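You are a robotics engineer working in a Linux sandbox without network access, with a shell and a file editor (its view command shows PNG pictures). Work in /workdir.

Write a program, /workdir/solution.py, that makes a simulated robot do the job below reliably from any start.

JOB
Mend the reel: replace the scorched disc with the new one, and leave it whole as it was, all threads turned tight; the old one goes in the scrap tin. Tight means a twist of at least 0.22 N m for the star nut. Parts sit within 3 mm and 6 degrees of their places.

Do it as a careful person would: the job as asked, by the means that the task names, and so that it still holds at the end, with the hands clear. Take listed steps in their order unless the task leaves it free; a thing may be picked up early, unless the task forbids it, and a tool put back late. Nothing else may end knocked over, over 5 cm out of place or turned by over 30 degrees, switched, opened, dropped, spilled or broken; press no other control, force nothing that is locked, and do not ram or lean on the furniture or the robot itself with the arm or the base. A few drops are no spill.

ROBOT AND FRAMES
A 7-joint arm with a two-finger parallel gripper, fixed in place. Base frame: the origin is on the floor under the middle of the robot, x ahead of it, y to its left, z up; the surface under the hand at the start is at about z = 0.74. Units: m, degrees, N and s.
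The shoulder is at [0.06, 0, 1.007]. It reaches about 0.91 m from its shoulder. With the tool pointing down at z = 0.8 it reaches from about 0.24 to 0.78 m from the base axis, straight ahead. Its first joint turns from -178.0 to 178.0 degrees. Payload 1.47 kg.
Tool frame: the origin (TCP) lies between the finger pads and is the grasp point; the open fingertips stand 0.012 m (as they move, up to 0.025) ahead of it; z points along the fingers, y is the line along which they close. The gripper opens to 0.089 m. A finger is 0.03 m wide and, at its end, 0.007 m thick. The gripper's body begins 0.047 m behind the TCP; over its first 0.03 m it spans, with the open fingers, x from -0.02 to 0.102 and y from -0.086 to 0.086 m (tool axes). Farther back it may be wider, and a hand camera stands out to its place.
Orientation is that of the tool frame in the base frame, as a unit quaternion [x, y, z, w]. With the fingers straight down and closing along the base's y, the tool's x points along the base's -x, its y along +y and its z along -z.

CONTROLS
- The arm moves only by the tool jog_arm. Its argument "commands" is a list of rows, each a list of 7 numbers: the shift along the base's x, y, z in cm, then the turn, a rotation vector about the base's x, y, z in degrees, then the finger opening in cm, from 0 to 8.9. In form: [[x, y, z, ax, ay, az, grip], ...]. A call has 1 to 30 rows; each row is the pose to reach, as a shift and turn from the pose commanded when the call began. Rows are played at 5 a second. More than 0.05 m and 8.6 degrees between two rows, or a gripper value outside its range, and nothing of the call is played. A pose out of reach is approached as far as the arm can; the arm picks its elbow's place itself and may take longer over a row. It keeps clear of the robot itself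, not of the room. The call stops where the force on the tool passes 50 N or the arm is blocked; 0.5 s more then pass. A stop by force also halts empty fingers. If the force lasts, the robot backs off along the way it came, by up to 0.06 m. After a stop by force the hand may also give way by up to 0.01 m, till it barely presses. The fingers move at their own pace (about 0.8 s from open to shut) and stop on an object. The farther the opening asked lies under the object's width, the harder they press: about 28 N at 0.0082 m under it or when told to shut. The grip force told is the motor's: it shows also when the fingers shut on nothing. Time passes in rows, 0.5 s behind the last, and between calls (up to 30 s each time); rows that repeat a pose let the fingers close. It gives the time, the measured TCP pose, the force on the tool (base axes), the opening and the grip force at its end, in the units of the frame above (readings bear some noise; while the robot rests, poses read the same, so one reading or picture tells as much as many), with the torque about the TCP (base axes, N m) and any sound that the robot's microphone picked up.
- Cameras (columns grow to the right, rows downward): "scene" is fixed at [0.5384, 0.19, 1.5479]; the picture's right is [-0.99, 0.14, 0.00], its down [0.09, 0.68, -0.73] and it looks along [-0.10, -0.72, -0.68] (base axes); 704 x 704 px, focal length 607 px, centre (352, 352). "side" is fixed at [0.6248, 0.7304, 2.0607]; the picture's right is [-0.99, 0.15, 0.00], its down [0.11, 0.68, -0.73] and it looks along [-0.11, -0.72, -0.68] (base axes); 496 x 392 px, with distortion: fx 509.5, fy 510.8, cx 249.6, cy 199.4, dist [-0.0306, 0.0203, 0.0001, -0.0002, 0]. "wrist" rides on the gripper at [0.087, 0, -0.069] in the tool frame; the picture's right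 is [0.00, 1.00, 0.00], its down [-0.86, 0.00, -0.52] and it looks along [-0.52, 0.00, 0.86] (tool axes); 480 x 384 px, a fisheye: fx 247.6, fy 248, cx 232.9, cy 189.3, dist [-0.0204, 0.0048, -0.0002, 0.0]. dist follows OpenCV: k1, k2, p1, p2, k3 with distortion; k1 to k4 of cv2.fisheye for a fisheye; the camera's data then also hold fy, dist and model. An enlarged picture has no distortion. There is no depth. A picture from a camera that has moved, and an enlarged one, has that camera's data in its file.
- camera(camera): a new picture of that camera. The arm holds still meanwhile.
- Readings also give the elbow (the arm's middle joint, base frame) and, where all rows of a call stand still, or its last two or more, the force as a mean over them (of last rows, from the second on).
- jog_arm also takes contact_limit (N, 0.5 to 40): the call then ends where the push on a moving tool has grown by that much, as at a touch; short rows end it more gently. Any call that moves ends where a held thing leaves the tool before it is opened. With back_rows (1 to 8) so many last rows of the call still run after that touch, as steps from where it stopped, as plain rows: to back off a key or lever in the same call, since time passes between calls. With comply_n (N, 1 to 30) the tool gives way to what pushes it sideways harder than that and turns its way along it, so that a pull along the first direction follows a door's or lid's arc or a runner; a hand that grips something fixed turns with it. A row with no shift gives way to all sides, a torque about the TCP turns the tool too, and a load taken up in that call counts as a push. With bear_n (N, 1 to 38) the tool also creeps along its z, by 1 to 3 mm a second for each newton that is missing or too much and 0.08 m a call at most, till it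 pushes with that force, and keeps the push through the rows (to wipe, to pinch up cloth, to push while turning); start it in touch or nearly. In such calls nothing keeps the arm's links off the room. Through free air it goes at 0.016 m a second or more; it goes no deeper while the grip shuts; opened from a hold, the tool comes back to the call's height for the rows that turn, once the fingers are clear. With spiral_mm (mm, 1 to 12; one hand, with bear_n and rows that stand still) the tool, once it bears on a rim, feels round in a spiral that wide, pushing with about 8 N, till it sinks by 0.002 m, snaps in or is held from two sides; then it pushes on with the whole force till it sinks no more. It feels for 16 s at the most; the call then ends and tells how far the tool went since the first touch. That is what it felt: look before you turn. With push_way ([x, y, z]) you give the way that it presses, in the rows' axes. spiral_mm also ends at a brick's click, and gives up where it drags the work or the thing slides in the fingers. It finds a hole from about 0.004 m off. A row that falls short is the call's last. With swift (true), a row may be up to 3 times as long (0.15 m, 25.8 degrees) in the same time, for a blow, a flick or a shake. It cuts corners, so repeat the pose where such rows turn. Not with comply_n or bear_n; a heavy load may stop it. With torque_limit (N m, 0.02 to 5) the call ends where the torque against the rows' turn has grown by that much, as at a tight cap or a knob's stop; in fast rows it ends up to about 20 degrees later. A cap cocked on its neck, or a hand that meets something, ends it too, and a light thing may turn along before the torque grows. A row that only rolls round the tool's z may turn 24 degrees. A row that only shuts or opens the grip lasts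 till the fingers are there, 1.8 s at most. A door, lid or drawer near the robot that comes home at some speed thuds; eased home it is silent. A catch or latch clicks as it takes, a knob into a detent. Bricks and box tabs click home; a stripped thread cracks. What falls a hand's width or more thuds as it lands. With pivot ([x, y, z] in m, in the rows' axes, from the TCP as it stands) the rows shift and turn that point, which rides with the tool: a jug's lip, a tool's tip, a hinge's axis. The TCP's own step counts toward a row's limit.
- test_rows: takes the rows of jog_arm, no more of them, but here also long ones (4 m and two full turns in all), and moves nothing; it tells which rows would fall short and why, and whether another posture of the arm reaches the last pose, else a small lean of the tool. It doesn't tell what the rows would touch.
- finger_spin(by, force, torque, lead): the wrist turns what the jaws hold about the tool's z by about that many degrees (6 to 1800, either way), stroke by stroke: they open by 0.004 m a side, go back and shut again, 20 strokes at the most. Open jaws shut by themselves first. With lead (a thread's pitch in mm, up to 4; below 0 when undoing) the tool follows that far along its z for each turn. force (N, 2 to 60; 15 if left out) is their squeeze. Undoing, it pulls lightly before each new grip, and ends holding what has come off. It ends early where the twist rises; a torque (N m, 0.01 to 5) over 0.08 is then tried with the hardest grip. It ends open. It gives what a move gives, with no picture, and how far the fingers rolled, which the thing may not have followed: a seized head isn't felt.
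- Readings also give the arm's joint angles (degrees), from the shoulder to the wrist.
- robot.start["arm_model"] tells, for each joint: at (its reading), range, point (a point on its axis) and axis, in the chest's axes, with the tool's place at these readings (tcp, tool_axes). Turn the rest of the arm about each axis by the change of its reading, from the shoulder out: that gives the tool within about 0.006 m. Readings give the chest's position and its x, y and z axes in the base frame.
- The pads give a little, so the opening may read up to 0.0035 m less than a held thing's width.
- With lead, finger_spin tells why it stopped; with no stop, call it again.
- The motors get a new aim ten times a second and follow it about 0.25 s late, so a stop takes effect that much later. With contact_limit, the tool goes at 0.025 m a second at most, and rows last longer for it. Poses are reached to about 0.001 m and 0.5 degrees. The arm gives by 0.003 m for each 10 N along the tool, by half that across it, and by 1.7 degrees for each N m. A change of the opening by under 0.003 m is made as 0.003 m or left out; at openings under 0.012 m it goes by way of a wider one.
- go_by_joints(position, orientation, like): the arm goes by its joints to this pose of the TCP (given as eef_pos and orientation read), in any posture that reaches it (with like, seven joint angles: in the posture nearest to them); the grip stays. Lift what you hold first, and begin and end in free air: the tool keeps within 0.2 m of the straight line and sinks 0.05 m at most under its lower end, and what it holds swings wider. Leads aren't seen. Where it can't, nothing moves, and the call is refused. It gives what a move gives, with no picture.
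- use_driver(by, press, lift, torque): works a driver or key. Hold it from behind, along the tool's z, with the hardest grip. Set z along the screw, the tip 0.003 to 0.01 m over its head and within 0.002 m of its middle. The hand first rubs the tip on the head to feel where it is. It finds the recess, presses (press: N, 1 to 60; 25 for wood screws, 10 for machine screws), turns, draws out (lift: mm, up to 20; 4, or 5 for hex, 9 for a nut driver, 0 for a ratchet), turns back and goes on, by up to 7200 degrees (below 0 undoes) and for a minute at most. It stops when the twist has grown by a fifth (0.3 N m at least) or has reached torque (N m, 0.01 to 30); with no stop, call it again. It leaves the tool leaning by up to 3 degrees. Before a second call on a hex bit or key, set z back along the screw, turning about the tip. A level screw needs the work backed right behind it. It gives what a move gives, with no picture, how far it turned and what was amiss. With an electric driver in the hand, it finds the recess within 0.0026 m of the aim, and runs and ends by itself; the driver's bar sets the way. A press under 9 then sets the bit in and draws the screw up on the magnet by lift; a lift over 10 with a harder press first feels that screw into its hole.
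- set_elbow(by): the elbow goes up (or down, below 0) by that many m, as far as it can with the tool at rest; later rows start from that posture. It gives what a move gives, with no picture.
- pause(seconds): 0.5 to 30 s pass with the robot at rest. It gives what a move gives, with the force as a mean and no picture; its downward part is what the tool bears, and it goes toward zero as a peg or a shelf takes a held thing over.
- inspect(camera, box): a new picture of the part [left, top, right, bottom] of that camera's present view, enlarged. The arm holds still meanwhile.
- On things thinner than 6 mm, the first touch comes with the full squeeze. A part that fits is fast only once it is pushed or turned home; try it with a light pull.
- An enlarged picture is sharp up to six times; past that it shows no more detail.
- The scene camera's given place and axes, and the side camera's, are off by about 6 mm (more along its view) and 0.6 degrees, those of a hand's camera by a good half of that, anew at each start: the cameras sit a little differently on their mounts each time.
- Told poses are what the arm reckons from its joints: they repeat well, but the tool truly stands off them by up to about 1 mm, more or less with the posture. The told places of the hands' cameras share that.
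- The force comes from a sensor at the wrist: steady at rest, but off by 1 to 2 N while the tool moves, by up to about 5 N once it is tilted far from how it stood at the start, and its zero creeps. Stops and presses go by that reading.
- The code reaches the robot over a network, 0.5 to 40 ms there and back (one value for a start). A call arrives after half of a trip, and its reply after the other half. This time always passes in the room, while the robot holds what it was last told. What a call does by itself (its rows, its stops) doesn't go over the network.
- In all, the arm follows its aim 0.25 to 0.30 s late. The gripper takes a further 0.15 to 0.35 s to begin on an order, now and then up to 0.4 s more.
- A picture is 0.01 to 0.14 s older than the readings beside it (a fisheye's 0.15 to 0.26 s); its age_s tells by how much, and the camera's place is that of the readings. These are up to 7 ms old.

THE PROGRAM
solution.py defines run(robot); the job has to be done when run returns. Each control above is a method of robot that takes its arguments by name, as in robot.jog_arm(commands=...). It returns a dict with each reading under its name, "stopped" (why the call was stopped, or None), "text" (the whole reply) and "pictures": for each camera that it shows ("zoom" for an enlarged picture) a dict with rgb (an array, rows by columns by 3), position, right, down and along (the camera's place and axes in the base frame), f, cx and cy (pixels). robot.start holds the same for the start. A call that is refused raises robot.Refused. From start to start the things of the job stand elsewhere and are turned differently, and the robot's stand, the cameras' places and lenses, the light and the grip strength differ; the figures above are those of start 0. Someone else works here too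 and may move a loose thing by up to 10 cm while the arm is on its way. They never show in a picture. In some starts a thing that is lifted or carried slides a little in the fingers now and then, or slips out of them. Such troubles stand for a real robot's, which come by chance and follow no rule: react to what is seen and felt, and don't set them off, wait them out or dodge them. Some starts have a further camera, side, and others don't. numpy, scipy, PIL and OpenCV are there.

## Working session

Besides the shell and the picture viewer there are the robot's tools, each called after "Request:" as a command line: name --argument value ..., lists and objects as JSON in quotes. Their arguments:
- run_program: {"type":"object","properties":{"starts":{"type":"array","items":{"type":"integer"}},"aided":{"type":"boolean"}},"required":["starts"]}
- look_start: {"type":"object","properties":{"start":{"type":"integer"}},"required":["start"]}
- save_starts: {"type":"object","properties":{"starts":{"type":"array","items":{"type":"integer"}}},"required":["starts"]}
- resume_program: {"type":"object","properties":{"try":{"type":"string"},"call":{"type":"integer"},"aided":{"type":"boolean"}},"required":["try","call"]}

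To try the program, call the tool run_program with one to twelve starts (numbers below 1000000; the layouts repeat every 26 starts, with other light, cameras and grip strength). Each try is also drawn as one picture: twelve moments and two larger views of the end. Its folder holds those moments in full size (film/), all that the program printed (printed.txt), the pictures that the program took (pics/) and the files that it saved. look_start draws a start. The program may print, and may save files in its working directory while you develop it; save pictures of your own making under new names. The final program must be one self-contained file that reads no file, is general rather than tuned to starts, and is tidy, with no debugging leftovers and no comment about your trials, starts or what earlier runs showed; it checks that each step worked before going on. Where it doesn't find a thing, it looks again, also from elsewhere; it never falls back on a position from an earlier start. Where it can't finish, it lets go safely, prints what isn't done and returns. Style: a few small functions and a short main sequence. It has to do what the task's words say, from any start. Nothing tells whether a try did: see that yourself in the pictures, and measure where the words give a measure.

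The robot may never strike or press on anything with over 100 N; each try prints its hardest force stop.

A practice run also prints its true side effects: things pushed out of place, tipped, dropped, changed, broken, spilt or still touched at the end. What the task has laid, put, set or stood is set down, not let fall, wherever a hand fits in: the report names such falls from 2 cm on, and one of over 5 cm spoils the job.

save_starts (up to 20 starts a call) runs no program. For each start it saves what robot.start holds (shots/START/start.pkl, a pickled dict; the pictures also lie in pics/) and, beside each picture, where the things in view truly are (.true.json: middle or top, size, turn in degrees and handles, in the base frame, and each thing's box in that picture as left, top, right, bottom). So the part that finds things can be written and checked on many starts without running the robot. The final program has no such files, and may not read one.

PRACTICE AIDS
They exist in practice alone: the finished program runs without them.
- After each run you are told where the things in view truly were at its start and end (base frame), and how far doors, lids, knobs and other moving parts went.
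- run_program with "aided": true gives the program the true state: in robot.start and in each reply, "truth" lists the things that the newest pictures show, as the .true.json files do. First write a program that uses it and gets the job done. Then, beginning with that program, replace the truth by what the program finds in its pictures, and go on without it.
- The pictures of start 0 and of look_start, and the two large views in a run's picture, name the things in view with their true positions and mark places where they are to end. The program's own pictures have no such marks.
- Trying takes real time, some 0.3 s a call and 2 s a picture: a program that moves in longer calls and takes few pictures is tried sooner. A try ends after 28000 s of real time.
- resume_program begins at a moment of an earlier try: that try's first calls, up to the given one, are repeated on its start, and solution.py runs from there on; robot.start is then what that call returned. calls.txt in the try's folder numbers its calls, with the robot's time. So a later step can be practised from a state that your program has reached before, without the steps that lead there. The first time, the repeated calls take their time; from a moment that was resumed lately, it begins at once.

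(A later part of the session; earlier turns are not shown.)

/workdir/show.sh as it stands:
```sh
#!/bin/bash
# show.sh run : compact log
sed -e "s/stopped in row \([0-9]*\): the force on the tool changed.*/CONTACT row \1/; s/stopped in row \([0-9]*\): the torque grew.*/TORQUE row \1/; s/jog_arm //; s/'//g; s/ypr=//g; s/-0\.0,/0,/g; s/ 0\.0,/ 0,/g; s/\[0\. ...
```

Request:
run_program --starts '[1]' --aided true

```text
start 1: the program ran to its end; ended at 1777 s after 1376 calls; force stops 0; side effects: none; picture: runs/019_start1/film.png
truly, at the start (base frame, m): new disc middle [0.613, -0.003, 0.745], turned 113.0 degrees; reel spool middle [0.66, 0.2, 0.802], turned -90.0 degrees; thrust collar middle [0.66, 0.2, 0.823], turned -90.0 degrees; spring pack middle [0.66, 0.2, 0.834], turned -90.0 degrees; star nut middle [0.66, 0.2, 0.849], turned -90.0 degrees; scrap top [0.717, -0.026, 0.744], turned -96.0 degrees
truly, at the end (base frame, m): brass ratchet middle [0.661, 0.2, 0.776], turned -90.0 degrees; new disc middle [0.573, 0.163, 0.758], turned 141.0 degrees; reel spool middle [0.517, 0.217, 0.786], turned -99.0 degrees; thrust collar middle [0.485, 0.342, 0.756], turned 43.0 degrees; spring pack middle [0.539, 0.406, 0.747], turned -35.0 degrees; star nut middle [0.5, 0.218, 0.76], turned -157.0 degrees; scorched disc middle [0.432, 0.106, 0.745], turned 78.0 degrees; scrap top [0.717, -0.026, 0.744], turned -96.0 degrees; scrap tin middle [0.717, -0.026, 0.751], turned -96.0 degrees; leaflet middle [0.98, 0.098, 0.873], turned -90.0 degrees
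168 the star nut had to be tipped flat; trying again
139 - 195 star nut flip unseen => [-150.    1.    8.] tilt 0
218 FAILED star nut edge the star nut left the fingers [-197.    1.   35.] tilt 90
265 FAILED spring pack edge the fingers missed the spring pack unseen
315 FAILED thrust collar edge the thrust collar left the fingers unseen
337 the spool came down on something; trying again
344 the spool came down on something; trying again
397 the fingers missed the spool; trying again
408 the fingers missed the spool; trying again
419 the fingers missed the spool; trying again
430 the fingers missed the spool; trying again
441 the fingers missed the spool; trying again
452 the fingers missed the spool; trying again
463 the fingers missed the spool; trying again
474 the fingers missed the spool; trying again
474 FAILED spool lean the spool could not be put in place [-143.   20.   47.] tilt 19
568 the scorched disc had to be tipped flat; trying again
529 - 593 scorched disc edge [-160. -188.   22.] tilt 90 => [-230.  -88.    5.] tilt 0
658 the scorched disc had to be tipped flat; trying again
618 - 683 scorched disc lean [-14.  88.  20.] tilt 54 => [-230.  -89.    5.] tilt 0
748 the scorched disc had to be tipped flat; trying again
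708 - 801 scorched disc ratchet [-23. -28.  41.] tilt 23 => [-230.  -90.    5.] tilt 0
871 the new disc had to be tipped flat; trying again
832 - 896 new disc edge [ -69. -148.   22.] tilt 90 => [ -70. -159.    5.] tilt 0
954 the fingers missed the new disc; trying again
984 the fingers missed the new disc; trying again
1049 the fingers missed the new disc; trying again
1114 the fingers missed the new disc; trying again
1179 the fingers missed the new disc; trying again
1244 the fingers missed the new disc; trying again
1309 the fingers missed the new disc; trying again
1374 the fingers missed the new disc; trying again
1374 FAILED new disc lean the new disc could not be put in place [-88. -35.  18.] tilt 41
```

```bash
cd /workdir; cat > tr.sh <<'E'
#!/bin/bash
# tr.sh run from to [width]
./show.sh runs/$1 ${4:-190} | awk -v a=$2 -v b=$3 '/^[0-9]+ /{n=$1} n>=a&&n<=b' | grep -v -E '^[0-9]+ (t[0-9]+ pause|inspect|camera)' | sed -e 's/ j7 [-0-9.]*//; s/ Tz [-0-9.]*//; s/contact_limit/cl/; s/stopped in row/STOP/'
E
chmod +x tr.sh; ./tr.sh 019_start1 150 168; echo; ./tr.sh 019_start1 203 219;  echo; ./tr.sh 019_start1 250 266
```

```text
150 t224 {rows: 6, last: [-0.14, 0.16, 0, -9.95, -1.84, 30.82, 6.08]} p [455.7 205.7 905.8] yaw 116.3 F [0, 0.2, -0.2] o 0.0616  
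151 t226 {rows: 3, last: [0, 0, -10.9, 0, 0, 0, 6.08]} p [456.5 205.9 796.3] yaw 116.0 F [0.1, 0, 0.3] o 0.0616  
152 t228 {cl: 4, rows: 7, last: [0, 0, -3.0, 0, 0, 0, 6.08]} p [456.1 205.8 766.4] yaw 116.1 F [-0.1, 0.2, 0.1] o 0.0616  
153 t230 {rows: 2, last: [0, 0, 0, 0, 0, 0, 3.48]} p [456.1 205.8 766.6] yaw 116.1 F [-0.17, 0.11, 0.16] o 0.0441  
      T star nut [0.457, 0.203, 0.748] yaw -154.0 tilt 180 [0.74, 0.756]
154 t231 {rows: 4, last: [0, 0, 13.9, 0, 0, 0, 3.48]} p [455.4 205.  905. ] yaw 116.1 F [-0.1, 0.1, -0.9] o 0.0441  
      T star nut [0.457, 0.203, 0.886] yaw -154.0 tilt 180 [0.878, 0.894]
155 t236 {rows: 24, last: [0.45, -0.93, 0, 6.87, -14.08, -179.11, 3.48]} p [460.3 195.5 905.4] yaw -63.8 F [0, 0, -0.9] o 0.0441  
      T star nut [0.46, 0.195, 0.887] yaw 26.0 tilt 170 [0.875, 0.898]
156 t238 {rows: 3, last: [0, 0, -9.9, 0, 0, 0, 3.48]} p [460.8 196.7 807.1] yaw -63.9 F [0.4, -0.4, -0.5] o 0.0441  
      T star nut [0.461, 0.196, 0.788] yaw 26.0 tilt 170 [0.777, 0.8]
157 t240 {cl: 15, rows: 9, last: [-0.89, 1.82, -1.47, -64.65, -31.68, 0, 3.48]} p [451.6 214.8 792.4] yaw -63.7 F [-0.9, -0.2, 1.0] o 0.0441  
      T star nut [0.459, 0.199, 0.787] yaw 26.0 tilt 98 [0.766, 0.808]
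158 t242 {cl: 3, rows: 12, last: [0, 0, -6.0, 0, 0, 0, 3.48]} p [451.3 214.5 766.4] yaw -63.4 F [-0.9, -0.8, 1.1] o 0.0441 CONTACT row 7
      T star nut [0.459, 0.199, 0.761] yaw 26.0 tilt 97 [0.741, 0.782]
159 t243 {rows: 1, last: [0, 0, 0, 0, 0, 0, 5.28]} p [451.2 214.6 766.8] yaw -63.9 F [-1.03, -0.57, 3.06] o 0.0528  
      T star nut [0.458, 0.201, 0.76] yaw 26.0 tilt 90 [0.74, 0.779]
160 t246 {cl: 15, rows: 9, last: [0.89, -1.82, 1.47, 64.65, 31.68, 0, 5.28]} p [460.  196.6 781.2] yaw -63.7 F [-0.2, -0.5, -0.6] o 0.0528  
161 t246 {rows: 1, last: [0, 0, -0.4, 0, 0, 0, 5.28]} p [460.2 196.7 777.4] yaw -63.7 F [-0.1, 0, -0.6] o 0.0528  
162 t249 {rows: 2, last: [0, 0, 0, 0, 0, 0, 3.48]} p [460.1 196.7 777.1] yaw -63.7 F [-0.62, -0.13, -0.43] o 0.0441  
163 t249 {rows: 1, last: [0, 0, 1.2, 0, 0, 0, 3.48]} p [459.6 196.4 789.2] yaw -63.7 F [0.1, -0.2, -0.9] o 0.0441  
      T star nut [0.457, 0.201, 0.772] yaw 26.0 tilt 90 [0.752, 0.791]
164 t251 {cl: 15, rows: 6, last: [-0.66, 1.36, -0.63, -40.41, -19.8, 0, 3.48]} p [454.  210.1 783.1] yaw -64.0 F [-0.1, 0, 0.7] o 0.0441  
      T star nut [0.458, 0.202, 0.767] yaw 26.0 tilt 45 [0.748, 0.787]
165 t252 {cl: 3, rows: 12, last: [0, 0, -6.0, 0, 0, 0, 3.48]} p [453.7 209.9 771.1] yaw -63.8 F [-0.1, 0.4, 0.4] o 0.0437 CONTACT row 4
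      T star nut [0.458, 0.202, 0.756] yaw 26.0 tilt 37 [0.738, 0.774]
166 t254 {rows: 1, last: [0, 0, 0, 0, 0, 0, 5.28]} p [453.7 210.1 771.2] yaw -63.8 F [-0.21, 0.39, 0.87] o 0.0524  
      T star nut [0.455, 0.207, 0.748] yaw 26.0 tilt 0 [0.74, 0.756]
167 t255 {rows: 2, last: [0, 0, 6.0, 0, 0, 0, 5.28]} p [452.9 209.7 831.2] yaw -63.8 F [-0.7, 0.4, 0.5] o 0.0524  
168 t256 {cl: 15, rows: 6, last: [0.66, -1.36, 0.63, 40.41, 19.8, 0, 5.28]} p [460.6 196.9 837.7] yaw -63.9 F [-0.2, -0.1, -0.4] o 0.0524  
the star nut had to be tipped flat; trying again

203 t296 {rows: 3, last: [0, 0, 9.4, 0, 0, 0, 6.08]} p [510.6 197.2 905.2] yaw 149.9 F [0, -0.1, -0.3] o 0.0619  
204 t298 {rows: 5, last: [-0.45, 0.02, 0, -3.4, -11.63, 27.34, 6.08]} p [505.8 197.6 905.3] yaw 177.3 F [-0.8, 0.1, -0.5] o 0.0619  
205 t299 {rows: 3, last: [0, 0, -10.27, 0, 0, 0, 6.08]} p [506.3 197.6 802.7] yaw 177.2 F [-0.3, 0.4, -0.1] o 0.0619  
206 t301 {cl: 4, rows: 7, last: [0, 0, -3.0, 0, 0, 0, 6.08]} p [505.8 197.5 772.5] yaw 177.3 F [-1.0, 0.1, -0.2] o 0.0619  
207 t303 {rows: 2, last: [0, 0, 0, 0, 0, 0, 3.48]} p [505.8 197.3 772.6] yaw 177.3 F [-0.98, 0.02, -0.07] o 0.0441  
      T star nut [0.51, 0.197, 0.748] yaw 31.0 tilt 1 [0.74, 0.756]
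208 t304 {rows: 4, last: [0, 0, 13.27, 0, 0, 0, 3.48]} p [505.6 197.7 904.7] yaw 177.3 F [-0.8, -0.1, -0.8] o 0.0441  
      T star nut [0.51, 0.198, 0.88] yaw 31.0 tilt 1 [0.872, 0.888]
209 t308 {rows: 16, last: [-2.29, -0.06, 0, 18.82, 2.82, -117.9, 3.48]} p [482.9 196.2 905.5] yaw 58.5 F [-0.2, 0, -1.0] o 0.0441  
      T star nut [0.486, 0.197, 0.88] yaw -86.0 tilt 16 [0.865, 0.896]
210 t312 {rows: 16, last: [-2.29, -0.06, 0, 6.4, 3.37, -119.21, 3.48]} p [459.7 196.2 904.6] yaw -61.1 F [-0.3, -0.2, -1.0] o 0.0441  
      T star nut [0.46, 0.196, 0.88] yaw 153.0 tilt 12 [0.866, 0.894]
211 t313 {rows: 3, last: [0, 0, -9.9, 0, 0, 0, 3.48]} p [460.5 196.7 806.3] yaw -61.1 F [0.2, -0.3, -0.9] o 0.0441  
      T star nut [0.461, 0.196, 0.781] yaw 153.0 tilt 12 [0.767, 0.795]
212 t316 {cl: 15, rows: 10, last: [-0.99, 1.8, -1.55, -64.86, -35.62, 0, 3.48]} p [449.9 214.4 791.2] yaw -62.1 F [-1.5, -0.2, 0.7] o 0.0441  
      T star nut [0.462, 0.193, 0.785] yaw -156.0 tilt 86 [0.756, 0.815]
213 t318 {cl: 3, rows: 13, last: [0, 0, -6.0, 0, 0, 0, 3.48]} p [450.  214.3 770.7] yaw -60.7 F [-0.9, -0.5, 0.8] o 0.0441 CONTACT row 6
      T star nut [0.462, 0.193, 0.765] yaw -157.0 tilt 86 [0.735, 0.794]
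214 t319 {rows: 1, last: [0, 0, 0, 0, 0, 0, 4.78]} p [449.9 214.3 770.7] yaw -60.9 F [-1.26, -0.43, 1.48] o 0.0475  
      T star nut [0.459, 0.194, 0.76] yaw -151.0 tilt 90 [0.731, 0.788]
215 t322 {cl: 15, rows: 10, last: [0.99, -1.8, 1.55, 64.86, 35.62, 0, 4.78]} p [460.5 196.8 786. ] yaw -61.3 F [0, -0.3, -0.4] o 0.0475  
      T star nut [0.459, 0.195, 0.76] yaw -151.0 tilt 90 [0.731, 0.788]
216 t323 {rows: 1, last: [0, 0, -0.4, 0, 0, 0, 4.78]} p [459.9 196.8 781.8] yaw -61.3 F [0.1, -0.4, -0.1] o 0.0475  
217 t324 {rows: 2, last: [0, 0, 0, 0, 0, 0, 3.48]} p [460.5 196.4 783.4] yaw -61.4 F [0.21, -0.37, 1.17] o 0.0429  
      T star nut [0.461, 0.196, 0.76] yaw -151.0 tilt 90 [0.731, 0.789]
218 t325 {rows: 1, last: [0, 0, 2.0, 0, 0, 0, 3.48]} p [460.  196.5 801.6] yaw -61.4 F [-0.1, -0.2, -1.1] o 0.0372  
      T star nut [0.463, 0.197, 0.775] yaw -151.0 tilt 90 [0.746, 0.804]

250 t366 {rows: 3, last: [0, -0.13, -9.65, 0, 0, 0, 4.4]} p [618.8 346.5 808.9] yaw 91.0 F [0.1, -0.2, -0.4] o 0.0445  
   > resting (spring pack,[0.6185 0.3471 0.7535],0.0250) -> (Pose([617.9 347.7 753.5] [0. 0. 0.] s=0.80),Pose([617.2 362.9 753.5] [0. 0. 0.] s=0.24))
   > close_look (spring pack,Pose([618.5 347.1 753.5] [0. 0. 0.] s=0.83)) -> Pose([618.3 348.3 753.4] [-0. -0.  0.] s=0.80)
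253 t368 {rows: 2, last: [-0.03, 0.6, -0.9, -12.0, -0.18, 0, 4.14]} p [618.5 352.8 800. ] yaw 91.1 F [0.1, 0.2, 0.2] o 0.041  
254 t370 {cl: 4, rows: 7, last: [0, 0, -3.0, 0, 0, 0, 4.14]} p [618.2 353.1 769.6] yaw 91.1 F [0.3, -0.2, 0.1] o 0.041  
255 t372 {rows: 2, last: [0, 0, 0, 0, 0, 0, 1.54]} p [618.2 353.2 769.8] yaw 91.1 F [0.31, -0.07, 0.25] o 0.0236  
256 t374 {rows: 4, last: [0, 0, 13.55, 0, 0, 0, 1.54]} p [618.1 353.  904.7] yaw 91.1 F [0.7, -0.4, 0.1] o 0.0236  
257 t378 {rows: 18, last: [-6.07, 3.46, 0, 6.47, -13.6, -130.27, 1.54]} p [557.5 387.8 904.6] yaw -39.7 F [0.3, -0.5, -0.6] o 0.0236  
258 t380 {rows: 3, last: [0, 0, -10.15, 0, 0, 0, 1.54]} p [557.5 387.  802.6] yaw -39.6 F [0.2, -0.4, -0.8] o 0.0236  
259 t382 {cl: 15, rows: 10, last: [-1.68, 1.41, -1.66, -47.55, -56.7, 0, 1.54]} p [541.4 401.7 787.4] yaw -39.8 F [-2.2, -0.4, 1.0] o 0.0236  
260 t384 {cl: 3, rows: 13, last: [0, 0, -6.0, 0, 0, 0, 1.54]} p [540.8 401.4 769.8] yaw -39.8 F [-2.0, -0.9, 1.8] o 0.0236 CONTACT row 6
      T spring pack [0.558, 0.387, 0.764] yaw 135.0 tilt 86 [0.751, 0.777]
261 t385 {rows: 1, last: [0, 0, 0, 0, 0, 0, 2.84]} p [540.7 401.6 770.2] yaw -40.0 F [-2.64, -0.88, 2.97] o 0.0281  
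262 t388 {cl: 15, rows: 10, last: [1.68, -1.41, 1.66, 47.55, 56.7, 0, 2.84]} p [556.5 389.6 786.5] yaw -39.4 F [-1.0, 0.1, -0.3] o 0.0281  
263 t389 {rows: 1, last: [0, 0, -0.4, 0, 0, 0, 2.84]} p [557.8 387.9 782.6] yaw -39.7 F [0.1, -0.3, -0.4] o 0.0281  
264 t390 {rows: 2, last: [0, 0, 0, 0, 0, 0, 1.54]} p [557.8 387.9 782.6] yaw -39.7 F [-0.03, -0.4, -0.37] o 0.0152  
265 t391 {rows: 1, last: [0, 0, 0, 0, 0, 0, 4.14]} p [557.8 387.9 782.6] yaw -39.7 F [-0.01, -0.38, -0.36] o 0.041  
```

View /workdir/runs/019_start1/film.png

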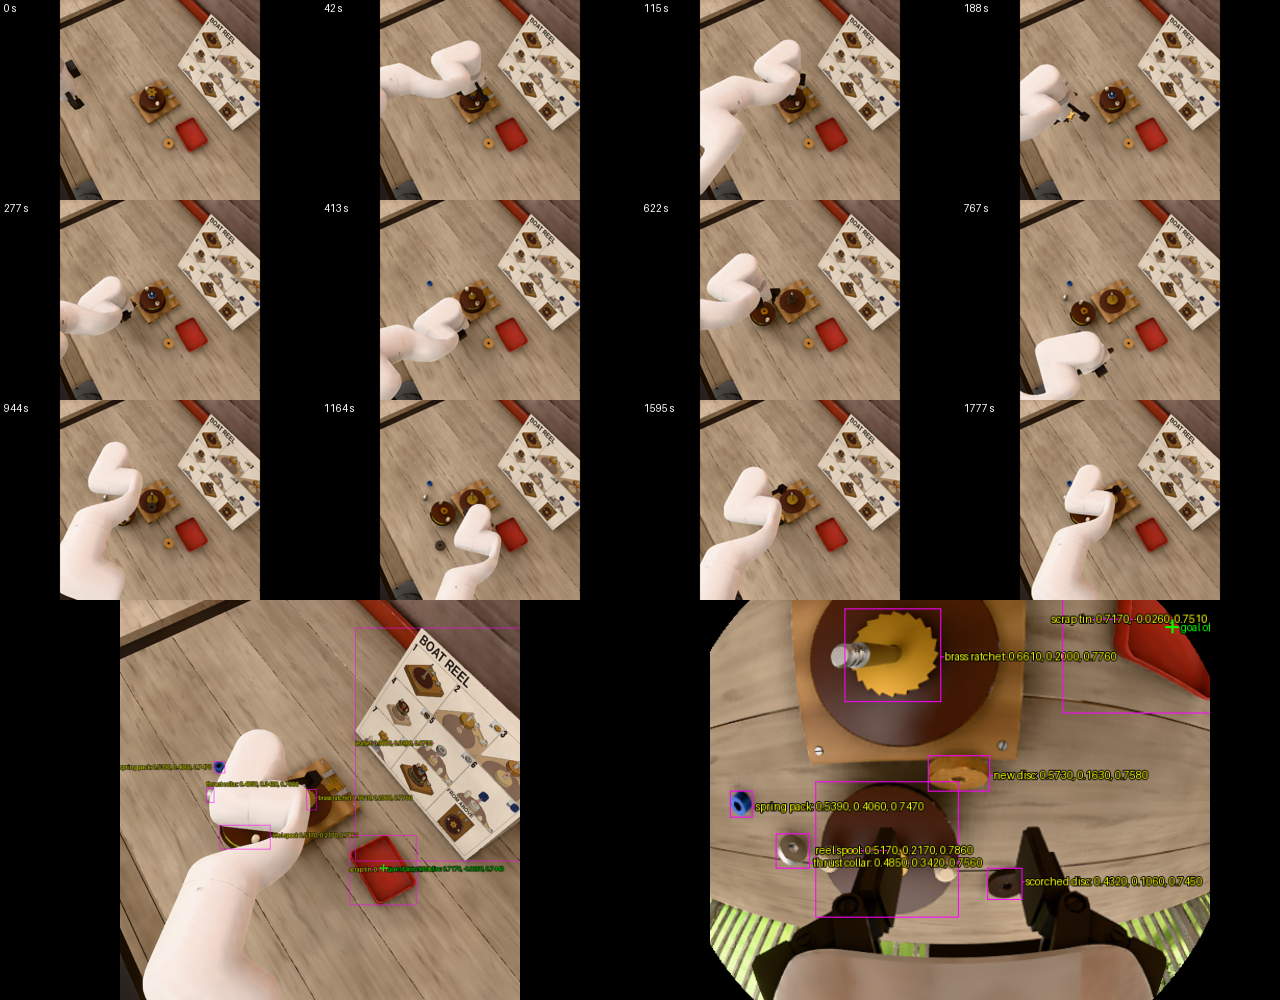

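```bash
cd /workdir; ./tr.sh 019_start1 333 408 170 | grep -v "> resting" | cut -c1-170
```

```text
333 t475 {rows: 3, last: [0, 0, -10.59, 0, 0, 0, 2.2]} p [487.5 327.  828.9] yaw 91.0 F [-0.2, -0.2, -2.1] o 0.0319  
   > knob_line ([0.4886 0.326  0.8131]) -> 90.4192
   > in_hand (spool) -> Pose([-0.8  0.8 16. ] [  0.6   0.1 179.3] s=0.65)
336 t477 {rows: 1, last: [-0.08, 0.07, 0.1, 0, 0, 0.55, 2.2]} p [488.  327.1 830.6] yaw 91.5 F [-0.3, -0.4, -2.7] o 0.0319  
337 t479 {cl: 3, rows: 8, last: [0, 0, -3.86, 0, 0, 0, 2.2]} p [487.3 327.8 813.7] yaw 91.5 F [0, -0.3, -2.3] o 0.0319 CONTACT row 5
   > lower (Pose([-0.8  0.8 16. ] [  0.6   0.1 179.3] s=0.65),0.7840) -> 0.0137
the spool came down on something; trying again
338 t480 {rows: 4, last: [0, 0, 12.13, 0, 0, 0, 2.2]} p [487.1 327.  934.6] yaw 91.5 F [-0.2, -0.6, -2.5] o 0.0319  
339 t482 {rows: 3, last: [3.93, 9.99, 0, 0, 0, -0.55, 2.2]} p [527.9 426.4 935.3] yaw 90.8 F [-0.3, -0.2, -1.7] o 0.0319  
340 t483 {rows: 3, last: [0, 0, -10.59, 0, 0, 0, 2.2]} p [526.5 427.  828.6] yaw 90.9 F [-0.3, -0.4, -2.5] o 0.0319  
   > knob_line ([0.527  0.4264 0.8134]) -> 90.8023
   > in_hand (spool) -> Pose([-0.7  0.5 15.7] [   0.1    0.2 -179.2] s=0.66)
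343 t485 {rows: 1, last: [-0.05, 0.07, 0.07, 0, 0, 0.09, 2.2]} p [527.2 428.1 829.4] yaw 90.9 F [-0.2, -0.3, -2.3] o 0.0319  
344 t486 {cl: 3, rows: 8, last: [0, 0, -3.77, 0, 0, 0, 2.2]} p [526.7 427.8 811.3] yaw 90.9 F [-0.2, 0.2, -2.1] o 0.0319 CONTACT row 6
      T reel spool [0.527, 0.428, 0.781] yaw -90.0 tilt 6 [0.747, 0.815]
      T thrust collar [0.485, 0.342, 0.756] yaw 43.0 tilt 90 [0.735, 0.777]
      T spring pack [0.539, 0.406, 0.747] yaw -35.0 tilt 180 [0.74, 0.753]
   > lower (Pose([-0.7  0.5 15.7] [   0.1    0.2 -179.2] s=0.66),0.7840) -> 0.0116
the spool came down on something; trying again
345 t488 {rows: 4, last: [0, 0, 12.37, 0, 0, 0, 2.2]} p [525.9 428.2 934.6] yaw 90.9 F [-0.1, -0.1, -2.8] o 0.0319  
346 t490 {rows: 6, last: [-12.71, -16.27, 0, 0, 0, -0.09, 2.2]} p [399.8 264.6 935.8] yaw 90.8 F [-0.1, -0.4, -2.4] o 0.0319  
347 t491 {rows: 3, last: [0, 0, -10.59, 0, 0, 0, 2.2]} p [398.6 265.4 829.2] yaw 90.9 F [-0.4, -0.3, -2.1] o 0.0319  
      T reel spool [0.399, 0.265, 0.799] yaw -90.0 tilt 6 [0.765, 0.833]
   > knob_line ([0.3991 0.2656 0.8141]) -> 91.2827
   > in_hand (spool) -> Pose([ 0.2  0.3 15.5] [ -0.4   0.2 174. ] s=0.66)
350 t493 {rows: 1, last: [0.13, -0.01, 0.04, -0.27, 6.01, -0.37, 2.2]} p [400.9 265.1 830.7] yaw 90.5 F [-0.1, -0.3, -2.3] o 0.0319  
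351 t495 {cl: 3, rows: 8, last: [0, 0, -3.92, 0, 0, 0, 2.2]} p [400.9 265.6 805.1] yaw 90.7 F [0.3, -0.3, -2.1] o 0.0319 CONTACT row 7
      T reel spool [0.398, 0.266, 0.775] yaw -90.0 tilt 6 [0.74, 0.81]
   > lower (Pose([ 0.2  0.3 15.5] [ -0.4   0.2 174. ] s=0.66),0.7840) -> 0.0056
352 t496 {rows: 1, last: [0, 0, 0, 0, 0, 0, 4.8]} p [400.9 265.6 805.2] yaw 90.5 F [0.17, -0.5, -0.77] o 0.0475  
      T reel spool [0.4, 0.267, 0.768] yaw -90.0 tilt 0 [0.74, 0.796]
353 t497 {rows: 3, last: [0, 0, 9.99, 0, 0, 0, 4.8]} p [400.6 264.9 905.4] yaw 90.5 F [0.2, -0.6, -0.9] o 0.0475  
354 t498 {rows: 1, last: [-0.13, 0.01, 0, 0.25, -6.01, 0.01, 8.9]} p [399.1 264.9 905.8] yaw 90.7 F [-0.5, -0.5, -0.2] o 0.0889  
   > knob_line ([0.401  0.2669 0.784 ]) -> 89.6532
357 t501 {rows: 2, last: [0.16, 0.16, -6.6, 0, 0, -0.85, 5.2]} p [400.7 267.1 839.6] yaw 89.7 F [-0.3, -0.6, -0.3] o 0.0517  
   > knob_line ([0.4007 0.266  0.7839]) -> 90.1992
   > close_look (spool,Pose([401.  266.9 784. ] [89.7  0.   0. ] s=0.95)) -> Pose([400.7 266.  783.9] [90.2 -0.   0. ] s=0.98)
   > shift_part (spool,park) -> None
#### make spool lean
360 t503 {rows: 2, last: [-0.03, -0.09, 6.6, 0, 0, 0.55, 8.9]} p [400.6 266.6 905.9] yaw 90.1 F [-0.4, -0.2, 0.1] o 0.0889  
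   > knob_line ([0.4007 0.2668 0.784 ]) -> 90.3943
363 t506 {rows: 2, last: [0, 0.08, -6.6, 0, 0, 0.2, 5.2]} p [400.4 267.3 839.2] yaw 90.6 F [-0.3, -0.5, -0.3] o 0.0517  
   > knob_line ([0.401  0.2662 0.7839]) -> 90.5554
   > close_look (spool,Pose([400.7 266.8 784. ] [90.4  0.   0. ] s=0.96)) -> Pose([401.  266.2 783.9] [90.6 -0.   0. ] s=0.98)
366 t508 {rows: 2, last: [0.02, -0.05, 6.6, 0, 0, 0.16, 8.9]} p [400.2 266.9 905.8] yaw 90.5 F [0, -0.7, -0.5] o 0.0889  
   > knob_line ([0.4002 0.2662 0.784 ]) -> 89.5606
369 t510 {rows: 2, last: [-0.08, 0, -6.6, 0, 0, -0.99, 5.2]} p [399.9 266.5 839.3] yaw 89.8 F [0.3, -0.3, -0.3] o 0.0517  
   > knob_line ([0.401  0.2659 0.7839]) -> 90.1257
   > close_look (spool,Pose([400.2 266.2 784. ] [89.6  0.   0. ] s=0.95)) -> Pose([401.  265.9 783.9] [90.1  0.   0. ] s=0.97)
372 t513 {rows: 1, last: [0.08, -0.03, -1.0, 0, 0, 0.57, 4.8]} p [400.8 266.  828.9] yaw 90.3 F [-0.2, -0.3, -0.3] o 0.0475  
373 t515 {cl: 4, rows: 7, last: [0, 0, -3.0, 0, 0, 0, 4.8]} p [400.8 266.  799. ] yaw 90.3 F [-0.3, -0.4, -0.3] o 0.0475  
374 t517 {rows: 2, last: [0, 0, 0, 0, 0, 0, 2.2]} p [400.8 265.9 799. ] yaw 90.3 F [-0.19, -0.54, -0.01] o 0.0319  
375 t518 {cl: 12, rows: 5, last: [0, 0, 2.0, 0, 0, 0, 2.2]} p [401.  266.  819.1] yaw 90.3 F [0.2, 0, -2.3] o 0.0319  
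376 t520 {rows: 3, last: [0, 0, 11.6, 0, 0, 0, 2.2]} p [401.  265.7 935.3] yaw 90.3 F [0.6, -0.8, -2.5] o 0.0319  
377 t521 {rows: 4, last: [13.77, -1.75, 0, 0, 0, 0.74, 2.2]} p [538.9 247.9 935.5] yaw 90.6 F [-0.2, -0.1, -2.1] o 0.0319  
378 t522 {rows: 3, last: [0, 0, -9.59, 0, 0, 0, 2.2]} p [538.8 248.8 840.1] yaw 90.8 F [-0.1, -0.7, -1.7] o 0.0319  
379 t523 {cl: 3, rows: 7, last: [0, 0, -3.0, 0, 0, 0, 2.2]} p [538.5 248.2 838.2] yaw 90.6 F [-0.3, -0.3, -2.3] o 0.0319 CONTACT row 2
      T reel spool [0.538, 0.249, 0.807] yaw -90.0 tilt 3 [0.776, 0.838]
380 t524 {rows: 1, last: [0, 0, 0, 0, 0, 0, 4.8]} p [538.5 248.2 838.3] yaw 90.6 F [-0.22, -0.53, -0.89] o 0.0475  
      T reel spool [0.51, 0.219, 0.786] yaw -103.0 tilt 22 [0.734, 0.839]
      T star nut [0.498, 0.216, 0.76] yaw -152.0 tilt 90 [0.731, 0.788]
381 t526 {rows: 2, last: [0, 0, 5.0, 0, 0, 0, 4.8]} p [538.3 248.8 887.9] yaw 90.6 F [0, -0.8, -0.4] o 0.0475  
382 t527 {rows: 1, last: [0, 0, 3.68, 0, 0, 0, 8.9]} p [538.2 248.9 925. ] yaw 90.6 F [-0.5, -0.4, -0.5] o 0.0889  
      T brass ratchet [0.66, 0.2, 0.776] yaw -90.0 tilt 0 [0.772, 0.781]
      T scorched disc [0.66, 0.2, 0.786] yaw -90.0 tilt 0 [0.781, 0.791]
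#### recover spool lean [-150.   22.   46.] tilt 22
===== shift_part (.,.,spool,park)
384 t528 {rows: 1, last: [0, 0, 0, 0, 0, 0, 8.9]} p [538.3 248.9 924.9] yaw 90.6 F [-0.35, -0.36, -0.42] o 0.0889  
385 t531 {rows: 12, last: [2.43, 1.84, -2.0, 0, 0, 89.13, 8.9]} p [563.6 266.9 904.7] yaw 179.9 F [-0.2, -0.1, -0.7] o 0.0889  
   > knob_line ([0.52   0.2111 0.784 ]) -> 71.8282
388 t533 {rows: 1, last: [0, 0, 0, 0, 0, 0, 5.2]} p [562.9 266.8 905. ] yaw 179.8 F [-0.07, -0.31, -0.43] o 0.0521  
389 t537 {rows: 14, last: [-4.29, -5.56, 0, 0, 0, -108.17, 5.2]} p [520.3 211.1 904.8] yaw 71.7 F [-0.2, -0.5, -0.1] o 0.0521  
390 t538 {rows: 2, last: [0, 0, -6.6, 0, 0, 0, 5.2]} p [519.8 211.7 838.4] yaw 71.8 F [-0.4, -0.3, 0.0] o 0.0521  
   > knob_line ([0.5116 0.2045 0.784 ]) -> 75.9565
   > close_look (spool,Pose([520.  211.1 784. ] [71.8  0.   0. ] s=0.87)) -> Pose([511.6 204.5 784. ] [76.  0.  0.] s=0.60)
393 t540 {rows: 1, last: [-0.84, -0.66, -1.0, 0, 0, 4.13, 4.8]} p [511.6 205.2 828.4] yaw 75.9 F [0, -0.2, -0.5] o 0.0479  
394 t542 {cl: 4, rows: 7, last: [0, 0, -3.0, 0, 0, 0, 4.8]} p [511.2 205.4 818.9] yaw 75.9 F [-0.3, -0.5, 1.2] o 0.0479 CONTACT row 5
      T reel spool [0.509, 0.22, 0.789] yaw -101.0 tilt 8 [0.753, 0.825]
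395 t542 {rows: 1, last: [0, 0, 0.15, 0, 0, 0, 4.8]} p [511.9 203.6 820.3] yaw 75.8 F [0.2, -0.5, 0.2] o 0.0479  
      T reel spool [0.509, 0.22, 0.788] yaw -101.0 tilt 12 [0.745, 0.831]
396 t544 {rows: 2, last: [0, 0, 0, 0, 0, 0, 2.2]} p [512.1 205.1 824.6] yaw 76.0 F [-1.09, -0.69, 4.77] o 0.022 STOP 2: the held thing left the 
      T reel spool [0.519, 0.221, 0.786] yaw -103.0 tilt 22 [0.739, 0.834]
      T star nut [0.501, 0.218, 0.76] yaw -154.0 tilt 90 [0.732, 0.788]
397 t546 {rows: 1, last: [0, 0, 0, 0, 0, 0, 4.8]} p [512.5 205.1 825.1] yaw 76.0 F [0.11, -0.45, 0.03] o 0.0479  
      T reel spool [0.515, 0.219, 0.786] yaw -104.0 tilt 22 [0.739, 0.833]
      T star nut [0.498, 0.217, 0.76] yaw -154.0 tilt 90 [0.731, 0.788]
the fingers missed the spool; trying again
398 t548 {rows: 3, last: [-0.05, -0.06, 8.04, -0.21, 0.27, -0.07, 8.9]} p [512.3 204.7 905.6] yaw 76.0 F [-0.1, -0.3, -0.3] o 0.0885  
      T reel spool [0.514, 0.219, 0.786] yaw -104.0 tilt 22 [0.738, 0.834]
   > knob_line ([0.5195 0.2093 0.784 ]) -> 73.3390
401 t550 {rows: 2, last: [0.8, 0.48, -6.6, 0, 0, -2.62, 5.2]} p [520.6 209.8 839.7] yaw 73.3 F [0.2, -0.4, -0.3] o 0.0517  
   > knob_line ([0.5167 0.2057 0.784 ]) -> 72.2565
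   > close_look (spool,Pose([519.5 209.3 784. ] [73.3  0.   0. ] s=0.86)) -> Pose([516.7 205.7 784. ] [72.3  0.   0. ] s=0.60)
404 t552 {rows: 1, last: [-0.28, -0.36, -0.99, 0, 0, -1.08, 4.8]} p [518.  206.4 830.1] yaw 72.4 F [0, -0.3, -0.2] o 0.0475  
405 t554 {cl: 4, rows: 7, last: [0, 0, -3.0, 0, 0, 0, 4.8]} p [517.9 206.6 820.4] yaw 72.4 F [0, -0.2, 1.0] o 0.0475 CONTACT row 4
      T reel spool [0.516, 0.22, 0.788] yaw -103.0 tilt 14 [0.746, 0.829]
      T star nut [0.499, 0.218, 0.76] yaw -154.0 tilt 90 [0.731, 0.788]
406 t554 {rows: 1, last: [0, 0, 0.15, 0, 0, 0, 4.8]} p [518.  206.  821.8] yaw 72.4 F [0, -0.9, 0.3] o 0.0475  
      T reel spool [0.515, 0.219, 0.787] yaw -104.0 tilt 19 [0.742, 0.832]
      T star nut [0.499, 0.217, 0.76] yaw -155.0 tilt 90 [0.731, 0.788]
407 t557 {rows: 2, last: [0, 0, 0, 0, 0, 0, 2.2]} p [517.9 206.  824.3] yaw 72.6 F [-0.66, -0.58, 3.0] o 0.022 STOP 2: the held thing left the t
      T reel spool [0.524, 0.22, 0.786] yaw -106.0 tilt 21 [0.739, 0.833]
      T star nut [0.504, 0.22, 0.761] yaw -160.0 tilt 90 [0.733, 0.788]
408 t558 {rows: 1, last: [0, 0, 0, 0, 0, 0, 4.8]} p [517.9 206.  824.3] yaw 72.6 F [-0.17, -0.39, -0.44] o 0.0479  
      T reel spool [0.518, 0.217, 0.786] yaw -107.0 tilt 22 [0.737, 0.835]
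      T star nut [0.501, 0.219, 0.76] yaw -161.0 tilt 90 [0.731, 0.788]
the fingers missed the spool; trying again
```

```bash
cd /workdir; ./show.sh runs/019_start1 | grep -E "####|side_look|close_look|trying" | awk '/recover/{f=1} /make/{f=0} f' | sed -e 's/(\([a-z ]*\),Pose/(Pose/' | cut -c1-170 | awk '/scorched disc edge/{g=1} g' | head -75
```

```text
#### recover scorched disc edge [-160. -188.   22.] tilt 90
   > close_look (Pose([505.4   6.9 750. ] [0. 0. 0.] s=0.45)) -> Pose([501.2  -6.8 750.1] [ 0. -0. -0.] s=0.50)
   > side_look (Pose([505.4   6.9 750. ] [0. 0. 0.] s=0.45),90) -> Pose([502.1  11.4 762.2] [105.  89.  -0.] s=0.76)
   > side_look (Pose([505.4   6.9 750. ] [0. 0. 0.] s=0.45),135) -> Pose([504.2  11.3 762.2] [105.  89.  -0.] s=0.73)
   > side_look (Pose([505.4   6.9 750. ] [0. 0. 0.] s=0.45),-135) -> Pose([503.9   8.6 762.8] [135.  46.   0.] s=0.50)
   > side_look (Pose([505.4   6.9 750. ] [0. 0. 0.] s=0.45),-90) -> Pose([505.4   4.5 762.2] [-75.  89.   0.] s=0.80)
the scorched disc had to be tipped flat; trying again
   > close_look (Pose([454.8 -27.2 750. ] [0. 0. 0.] s=0.87)) -> Pose([454.9 -27.3 749.8] [-0.  0.  0.] s=0.91)
   > close_look (Pose([432.9 108.  750. ] [0. 0. 0.] s=0.90)) -> Pose([432.4 107.  749.8] [-0.  0.  0.] s=0.90)
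#### recover scorched disc lean [-14.  88.  20.] tilt 54
   > close_look (Pose([647.2 282.9 750. ] [0. 0. 0.] s=0.76)) -> Pose([645.2 283.  750. ] [-0. -0.  0.] s=0.47)
   > side_look (Pose([647.2 282.9 750. ] [0. 0. 0.] s=0.76),90) -> Pose([645.8 288.9 762.8] [105.  46.   0.] s=0.86)
   > side_look (Pose([647.2 282.9 750. ] [0. 0. 0.] s=0.76),135) -> Pose([647.7 289.6 762.8] [90. 46.  0.] s=0.73)
   > side_look (Pose([647.2 282.9 750. ] [0. 0. 0.] s=0.76),-135) -> Pose([647.1 289.6 757.5] [105.  22.   0.] s=0.40)
   > side_look (Pose([647.2 282.9 750. ] [0. 0. 0.] s=0.76),-90) -> Pose([647.8 285.  760.6] [75. 34. -0.] s=0.44)
the scorched disc had to be tipped flat; trying again
   > close_look (Pose([453.8 -30.5 750. ] [0. 0. 0.] s=0.90)) -> Pose([453.2 -31.7 749.8] [-0. -0.  0.] s=0.90)
   > close_look (Pose([432.9 106.9 750. ] [0. 0. 0.] s=0.88)) -> Pose([432.7 106.2 749.9] [-0.  0.  0.] s=0.90)
#### recover scorched disc ratchet [-23. -28.  41.] tilt 23
   > close_look (Pose([640.3 167.2 782. ] [0. 0. 0.] s=0.74)) -> Pose([637.6 171.  782. ] [ 0. -0. -0.] s=0.68)
   > side_look (Pose([640.3 167.2 782. ] [0. 0. 0.] s=0.74),90) -> Pose([637.  171.1 789.5] [-120.   22.    0.] s=0.79)
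   > side_look (Pose([640.3 167.2 782. ] [0. 0. 0.] s=0.74),135) -> Pose([634.9 169.8 789.5] [-135.   22.    0.] s=0.75)
   > side_look (Pose([640.3 167.2 782. ] [0. 0. 0.] s=0.74),-135) -> Pose([635.5 166.4 789.5] [-150.   22.    0.] s=0.83)
   > side_look (Pose([640.3 167.2 782. ] [0. 0. 0.] s=0.74),-90) -> Pose([637.9 166.7 789.5] [-135.   22.    0.] s=0.75)
the scorched disc had to be tipped flat; trying again
   > close_look (Pose([453.8 -17.3 750. ] [0. 0. 0.] s=0.89)) -> Pose([431.9 -40.4 750. ] [ 0. -0.  0.] s=0.22)
   > side_look (Pose([453.8 -17.3 750. ] [0. 0. 0.] s=0.89),90) -> Pose([429.8  -5.8 762.8] [-165.   46.    0.] s=0.08)
   > side_look (Pose([453.8 -17.3 750. ] [0. 0. 0.] s=0.89),135) -> Pose([432.5 -23.6 760.6] [ 0. 34.  0.] s=0.27)
   > side_look (Pose([453.8 -17.3 750. ] [0. 0. 0.] s=0.89),-135) -> Pose([431.4 -40.8 760.6] [ 0. 34.  0.] s=0.08)
   > side_look (Pose([453.8 -17.3 750. ] [0. 0. 0.] s=0.89),-90) -> Pose([431.9 -40.8 762.8] [-150.   46.    0.] s=0.07)
   > close_look (Pose([396.4 -15.5 750. ] [0. 0. 0.] s=0.92)) -> Pose([396.4 -16.1 749.9] [0. 0. 0.] s=0.90)
   > close_look (Pose([432.9 106.9 750. ] [0. 0. 0.] s=0.88)) -> Pose([432.6 105.9 749.9] [-0. -0.  0.] s=0.89)
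#### recover new disc edge [ -69. -148.   22.] tilt 90
   > close_look (Pose([597.4  59.  750. ] [0. 0. 0.] s=0.33)) -> Pose([594.   42.3 750. ] [-0. -0.  0.] s=0.60)
   > side_look (Pose([597.4  59.  750. ] [0. 0. 0.] s=0.33),90) -> Pose([593.   52.6 762.2] [90. 89. -0.] s=0.74)
   > side_look (Pose([597.4  59.  750. ] [0. 0. 0.] s=0.33),135) -> Pose([595.1  52.5 762.2] [90. 89. -0.] s=0.61)
   > side_look (Pose([597.4  59.  750. ] [0. 0. 0.] s=0.33),-135) -> Pose([596.2  44.7 762.2] [-90.  89.  -0.] s=0.64)
   > side_look (Pose([597.4  59.  750. ] [0. 0. 0.] s=0.33),-90) -> Pose([594.1  45.7 762.2] [-90.  89.  -0.] s=0.76)
the new disc had to be tipped flat; trying again
   > close_look (Pose([532.9 -53.6 750. ] [0. 0. 0.] s=0.93)) -> Pose([533.5 -53.4 750. ] [ 0. -0.  0.] s=0.93)
   > close_look (Pose([593.9  38.2 750. ] [0. 0. 0.] s=0.93)) -> Pose([593.3  38.3 750. ] [-0.  0.  0.] s=0.94)
#### recover new disc lean [-82. -36.  21.] tilt 58
   > close_look (Pose([581.8 163.1 750. ] [0. 0. 0.] s=0.59)) -> Pose([584.4 158.  750. ] [-0.  0.  0.] s=0.51)
   > side_look (Pose([581.8 163.1 750. ] [0. 0. 0.] s=0.59),90) -> Pose([576.2 159.3 762.8] [180.  46.   0.] s=0.57)
   > side_look (Pose([581.8 163.1 750. ] [0. 0. 0.] s=0.59),135) -> Pose([580.2 161.2 762.8] [150.  46.   0.] s=0.77)
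   > side_look (Pose([581.8 163.1 750. ] [0. 0. 0.] s=0.59),-135) -> Pose([576.1 164.8 762.8] [180.  46.   0.] s=0.63)
   > side_look (Pose([581.8 163.1 750. ] [0. 0. 0.] s=0.59),-90) -> Pose([578.7 163.6 762.8] [180.  46.   0.] s=0.58)
the fingers missed the new disc; trying again
   > close_look (Pose([575.8 159.  750. ] [0. 0. 0.] s=0.86)) -> Pose([577.5 157.9 750. ] [-0. -0. -0.] s=0.52)
   > side_look (Pose([575.8 159.  750. ] [0. 0. 0.] s=0.86),90) -> Pose([571.3 161.8 762.8] [180.  46.   0.] s=0.69)
   > side_look (Pose([575.8 159.  750. ] [0. 0. 0.] s=0.86),135) -> Pose([572.  162.6 762.8] [150.  46.   0.] s=0.73)
   > side_look (Pose([575.8 159.  750. ] [0. 0. 0.] s=0.86),-135) -> Pose([571.2 162.9 762.8] [180.  46.   0.] s=0.88)
   > side_look (Pose([575.8 159.  750. ] [0. 0. 0.] s=0.86),-90) -> Pose([571.6 162.8 762.8] [180.  46.   0.] s=0.86)
the fingers missed the new disc; trying again
   > close_look (Pose([507.7 218.7 782. ] [0. 0. 0.] s=0.70)) -> Pose([528.4 196.7 782. ] [-0.  0.  0.] s=0.35)
   > side_look (Pose([507.7 218.7 782. ] [0. 0. 0.] s=0.70),90) -> Pose([528.1 204.3 792.6] [ 0. 34.  0.] s=0.43)
   > side_look (Pose([507.7 218.7 782. ] [0. 0. 0.] s=0.70),135) -> Pose([531.6 210.  794.2] [-165.   89.    0.] s=0.31)
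   > side_look (Pose([507.7 218.7 782. ] [0. 0. 0.] s=0.70),-135) -> Pose([526.8 222.1 792.6] [ 0. 34.  0.] s=0.49)
   > side_look (Pose([507.7 218.7 782. ] [0. 0. 0.] s=0.70),-90) -> Pose([520.3 221.  792.6] [15. 34.  0.] s=0.54)
   > close_look (Pose([660.4 197.1 797. ] [0. 0. 0.] s=0.62)) -> Pose([637.6 180.5 782. ] [ 0. -0.  0.] s=0.18)
   > close_look (Pose([576.3 159.6 750. ] [0. 0. 0.] s=0.85)) -> Pose([577.9 159.3 750. ] [-0. -0.  0.] s=0.54)
   > side_look (Pose([576.3 159.6 750. ] [0. 0. 0.] s=0.85),90) -> Pose([571.7 161.2 762.8] [180.  46.   0.] s=0.72)
   > side_look (Pose([576.3 159.6 750. ] [0. 0. 0.] s=0.85),135) -> Pose([571.4 162.  762.8] [150.  46.   0.] s=0.75)
   > side_look (Pose([576.3 159.6 750. ] [0. 0. 0.] s=0.85),-135) -> Pose([571.6 163.4 762.8] [180.  46.   0.] s=0.89)
   > side_look (Pose([576.3 159.6 750. ] [0. 0. 0.] s=0.85),-90) -> Pose([571.  162.3 762.8] [180.  46.   0.] s=0.87)
the fingers missed the new disc; trying again
   > close_look (Pose([508.1 220.3 782. ] [0. 0. 0.] s=0.69)) -> Pose([528.6 196.2 782. ] [-0.  0. -0.] s=0.32)
   > side_look (Pose([508.1 220.3 782. ] [0. 0. 0.] s=0.69),90) -> Pose([527.5 204.8 792.6] [ 0. 34.  0.] s=0.42)
   > side_look (Pose([508.1 220.3 782. ] [0. 0. 0.] s=0.69),135) -> Pose([487.4 243.7 789.5] [-60.  22.   0.] s=0.30)
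   > side_look (Pose([508.1 220.3 782. ] [0. 0. 0.] s=0.69),-135) -> Pose([526.2 222.7 792.6] [ 0. 34.  0.] s=0.50)
   > side_look (Pose([508.1 220.3 782. ] [0. 0. 0.] s=0.69),-90) -> Pose([521.5 219.7 794.8] [15. 46.  0.] s=0.53)
   > close_look (Pose([660.4 197.1 797. ] [0. 0. 0.] s=0.60)) -> Pose([637.7 180.2 782. ] [ 0. -0.  0.] s=0.15)
   > close_look (Pose([576.8 160.1 750. ] [0. 0. 0.] s=0.83)) -> Pose([577.4 158.5 750. ] [ 0. -0. -0.] s=0.55)
   > side_look (Pose([576.8 160.1 750. ] [0. 0. 0.] s=0.83),90) -> Pose([571.1 161.8 762.8] [180.  46.   0.] s=0.71)
   > side_look (Pose([576.8 160.1 750. ] [0. 0. 0.] s=0.83),135) -> Pose([571.8 162.6 762.8] [150.  46.   0.] s=0.73)
```

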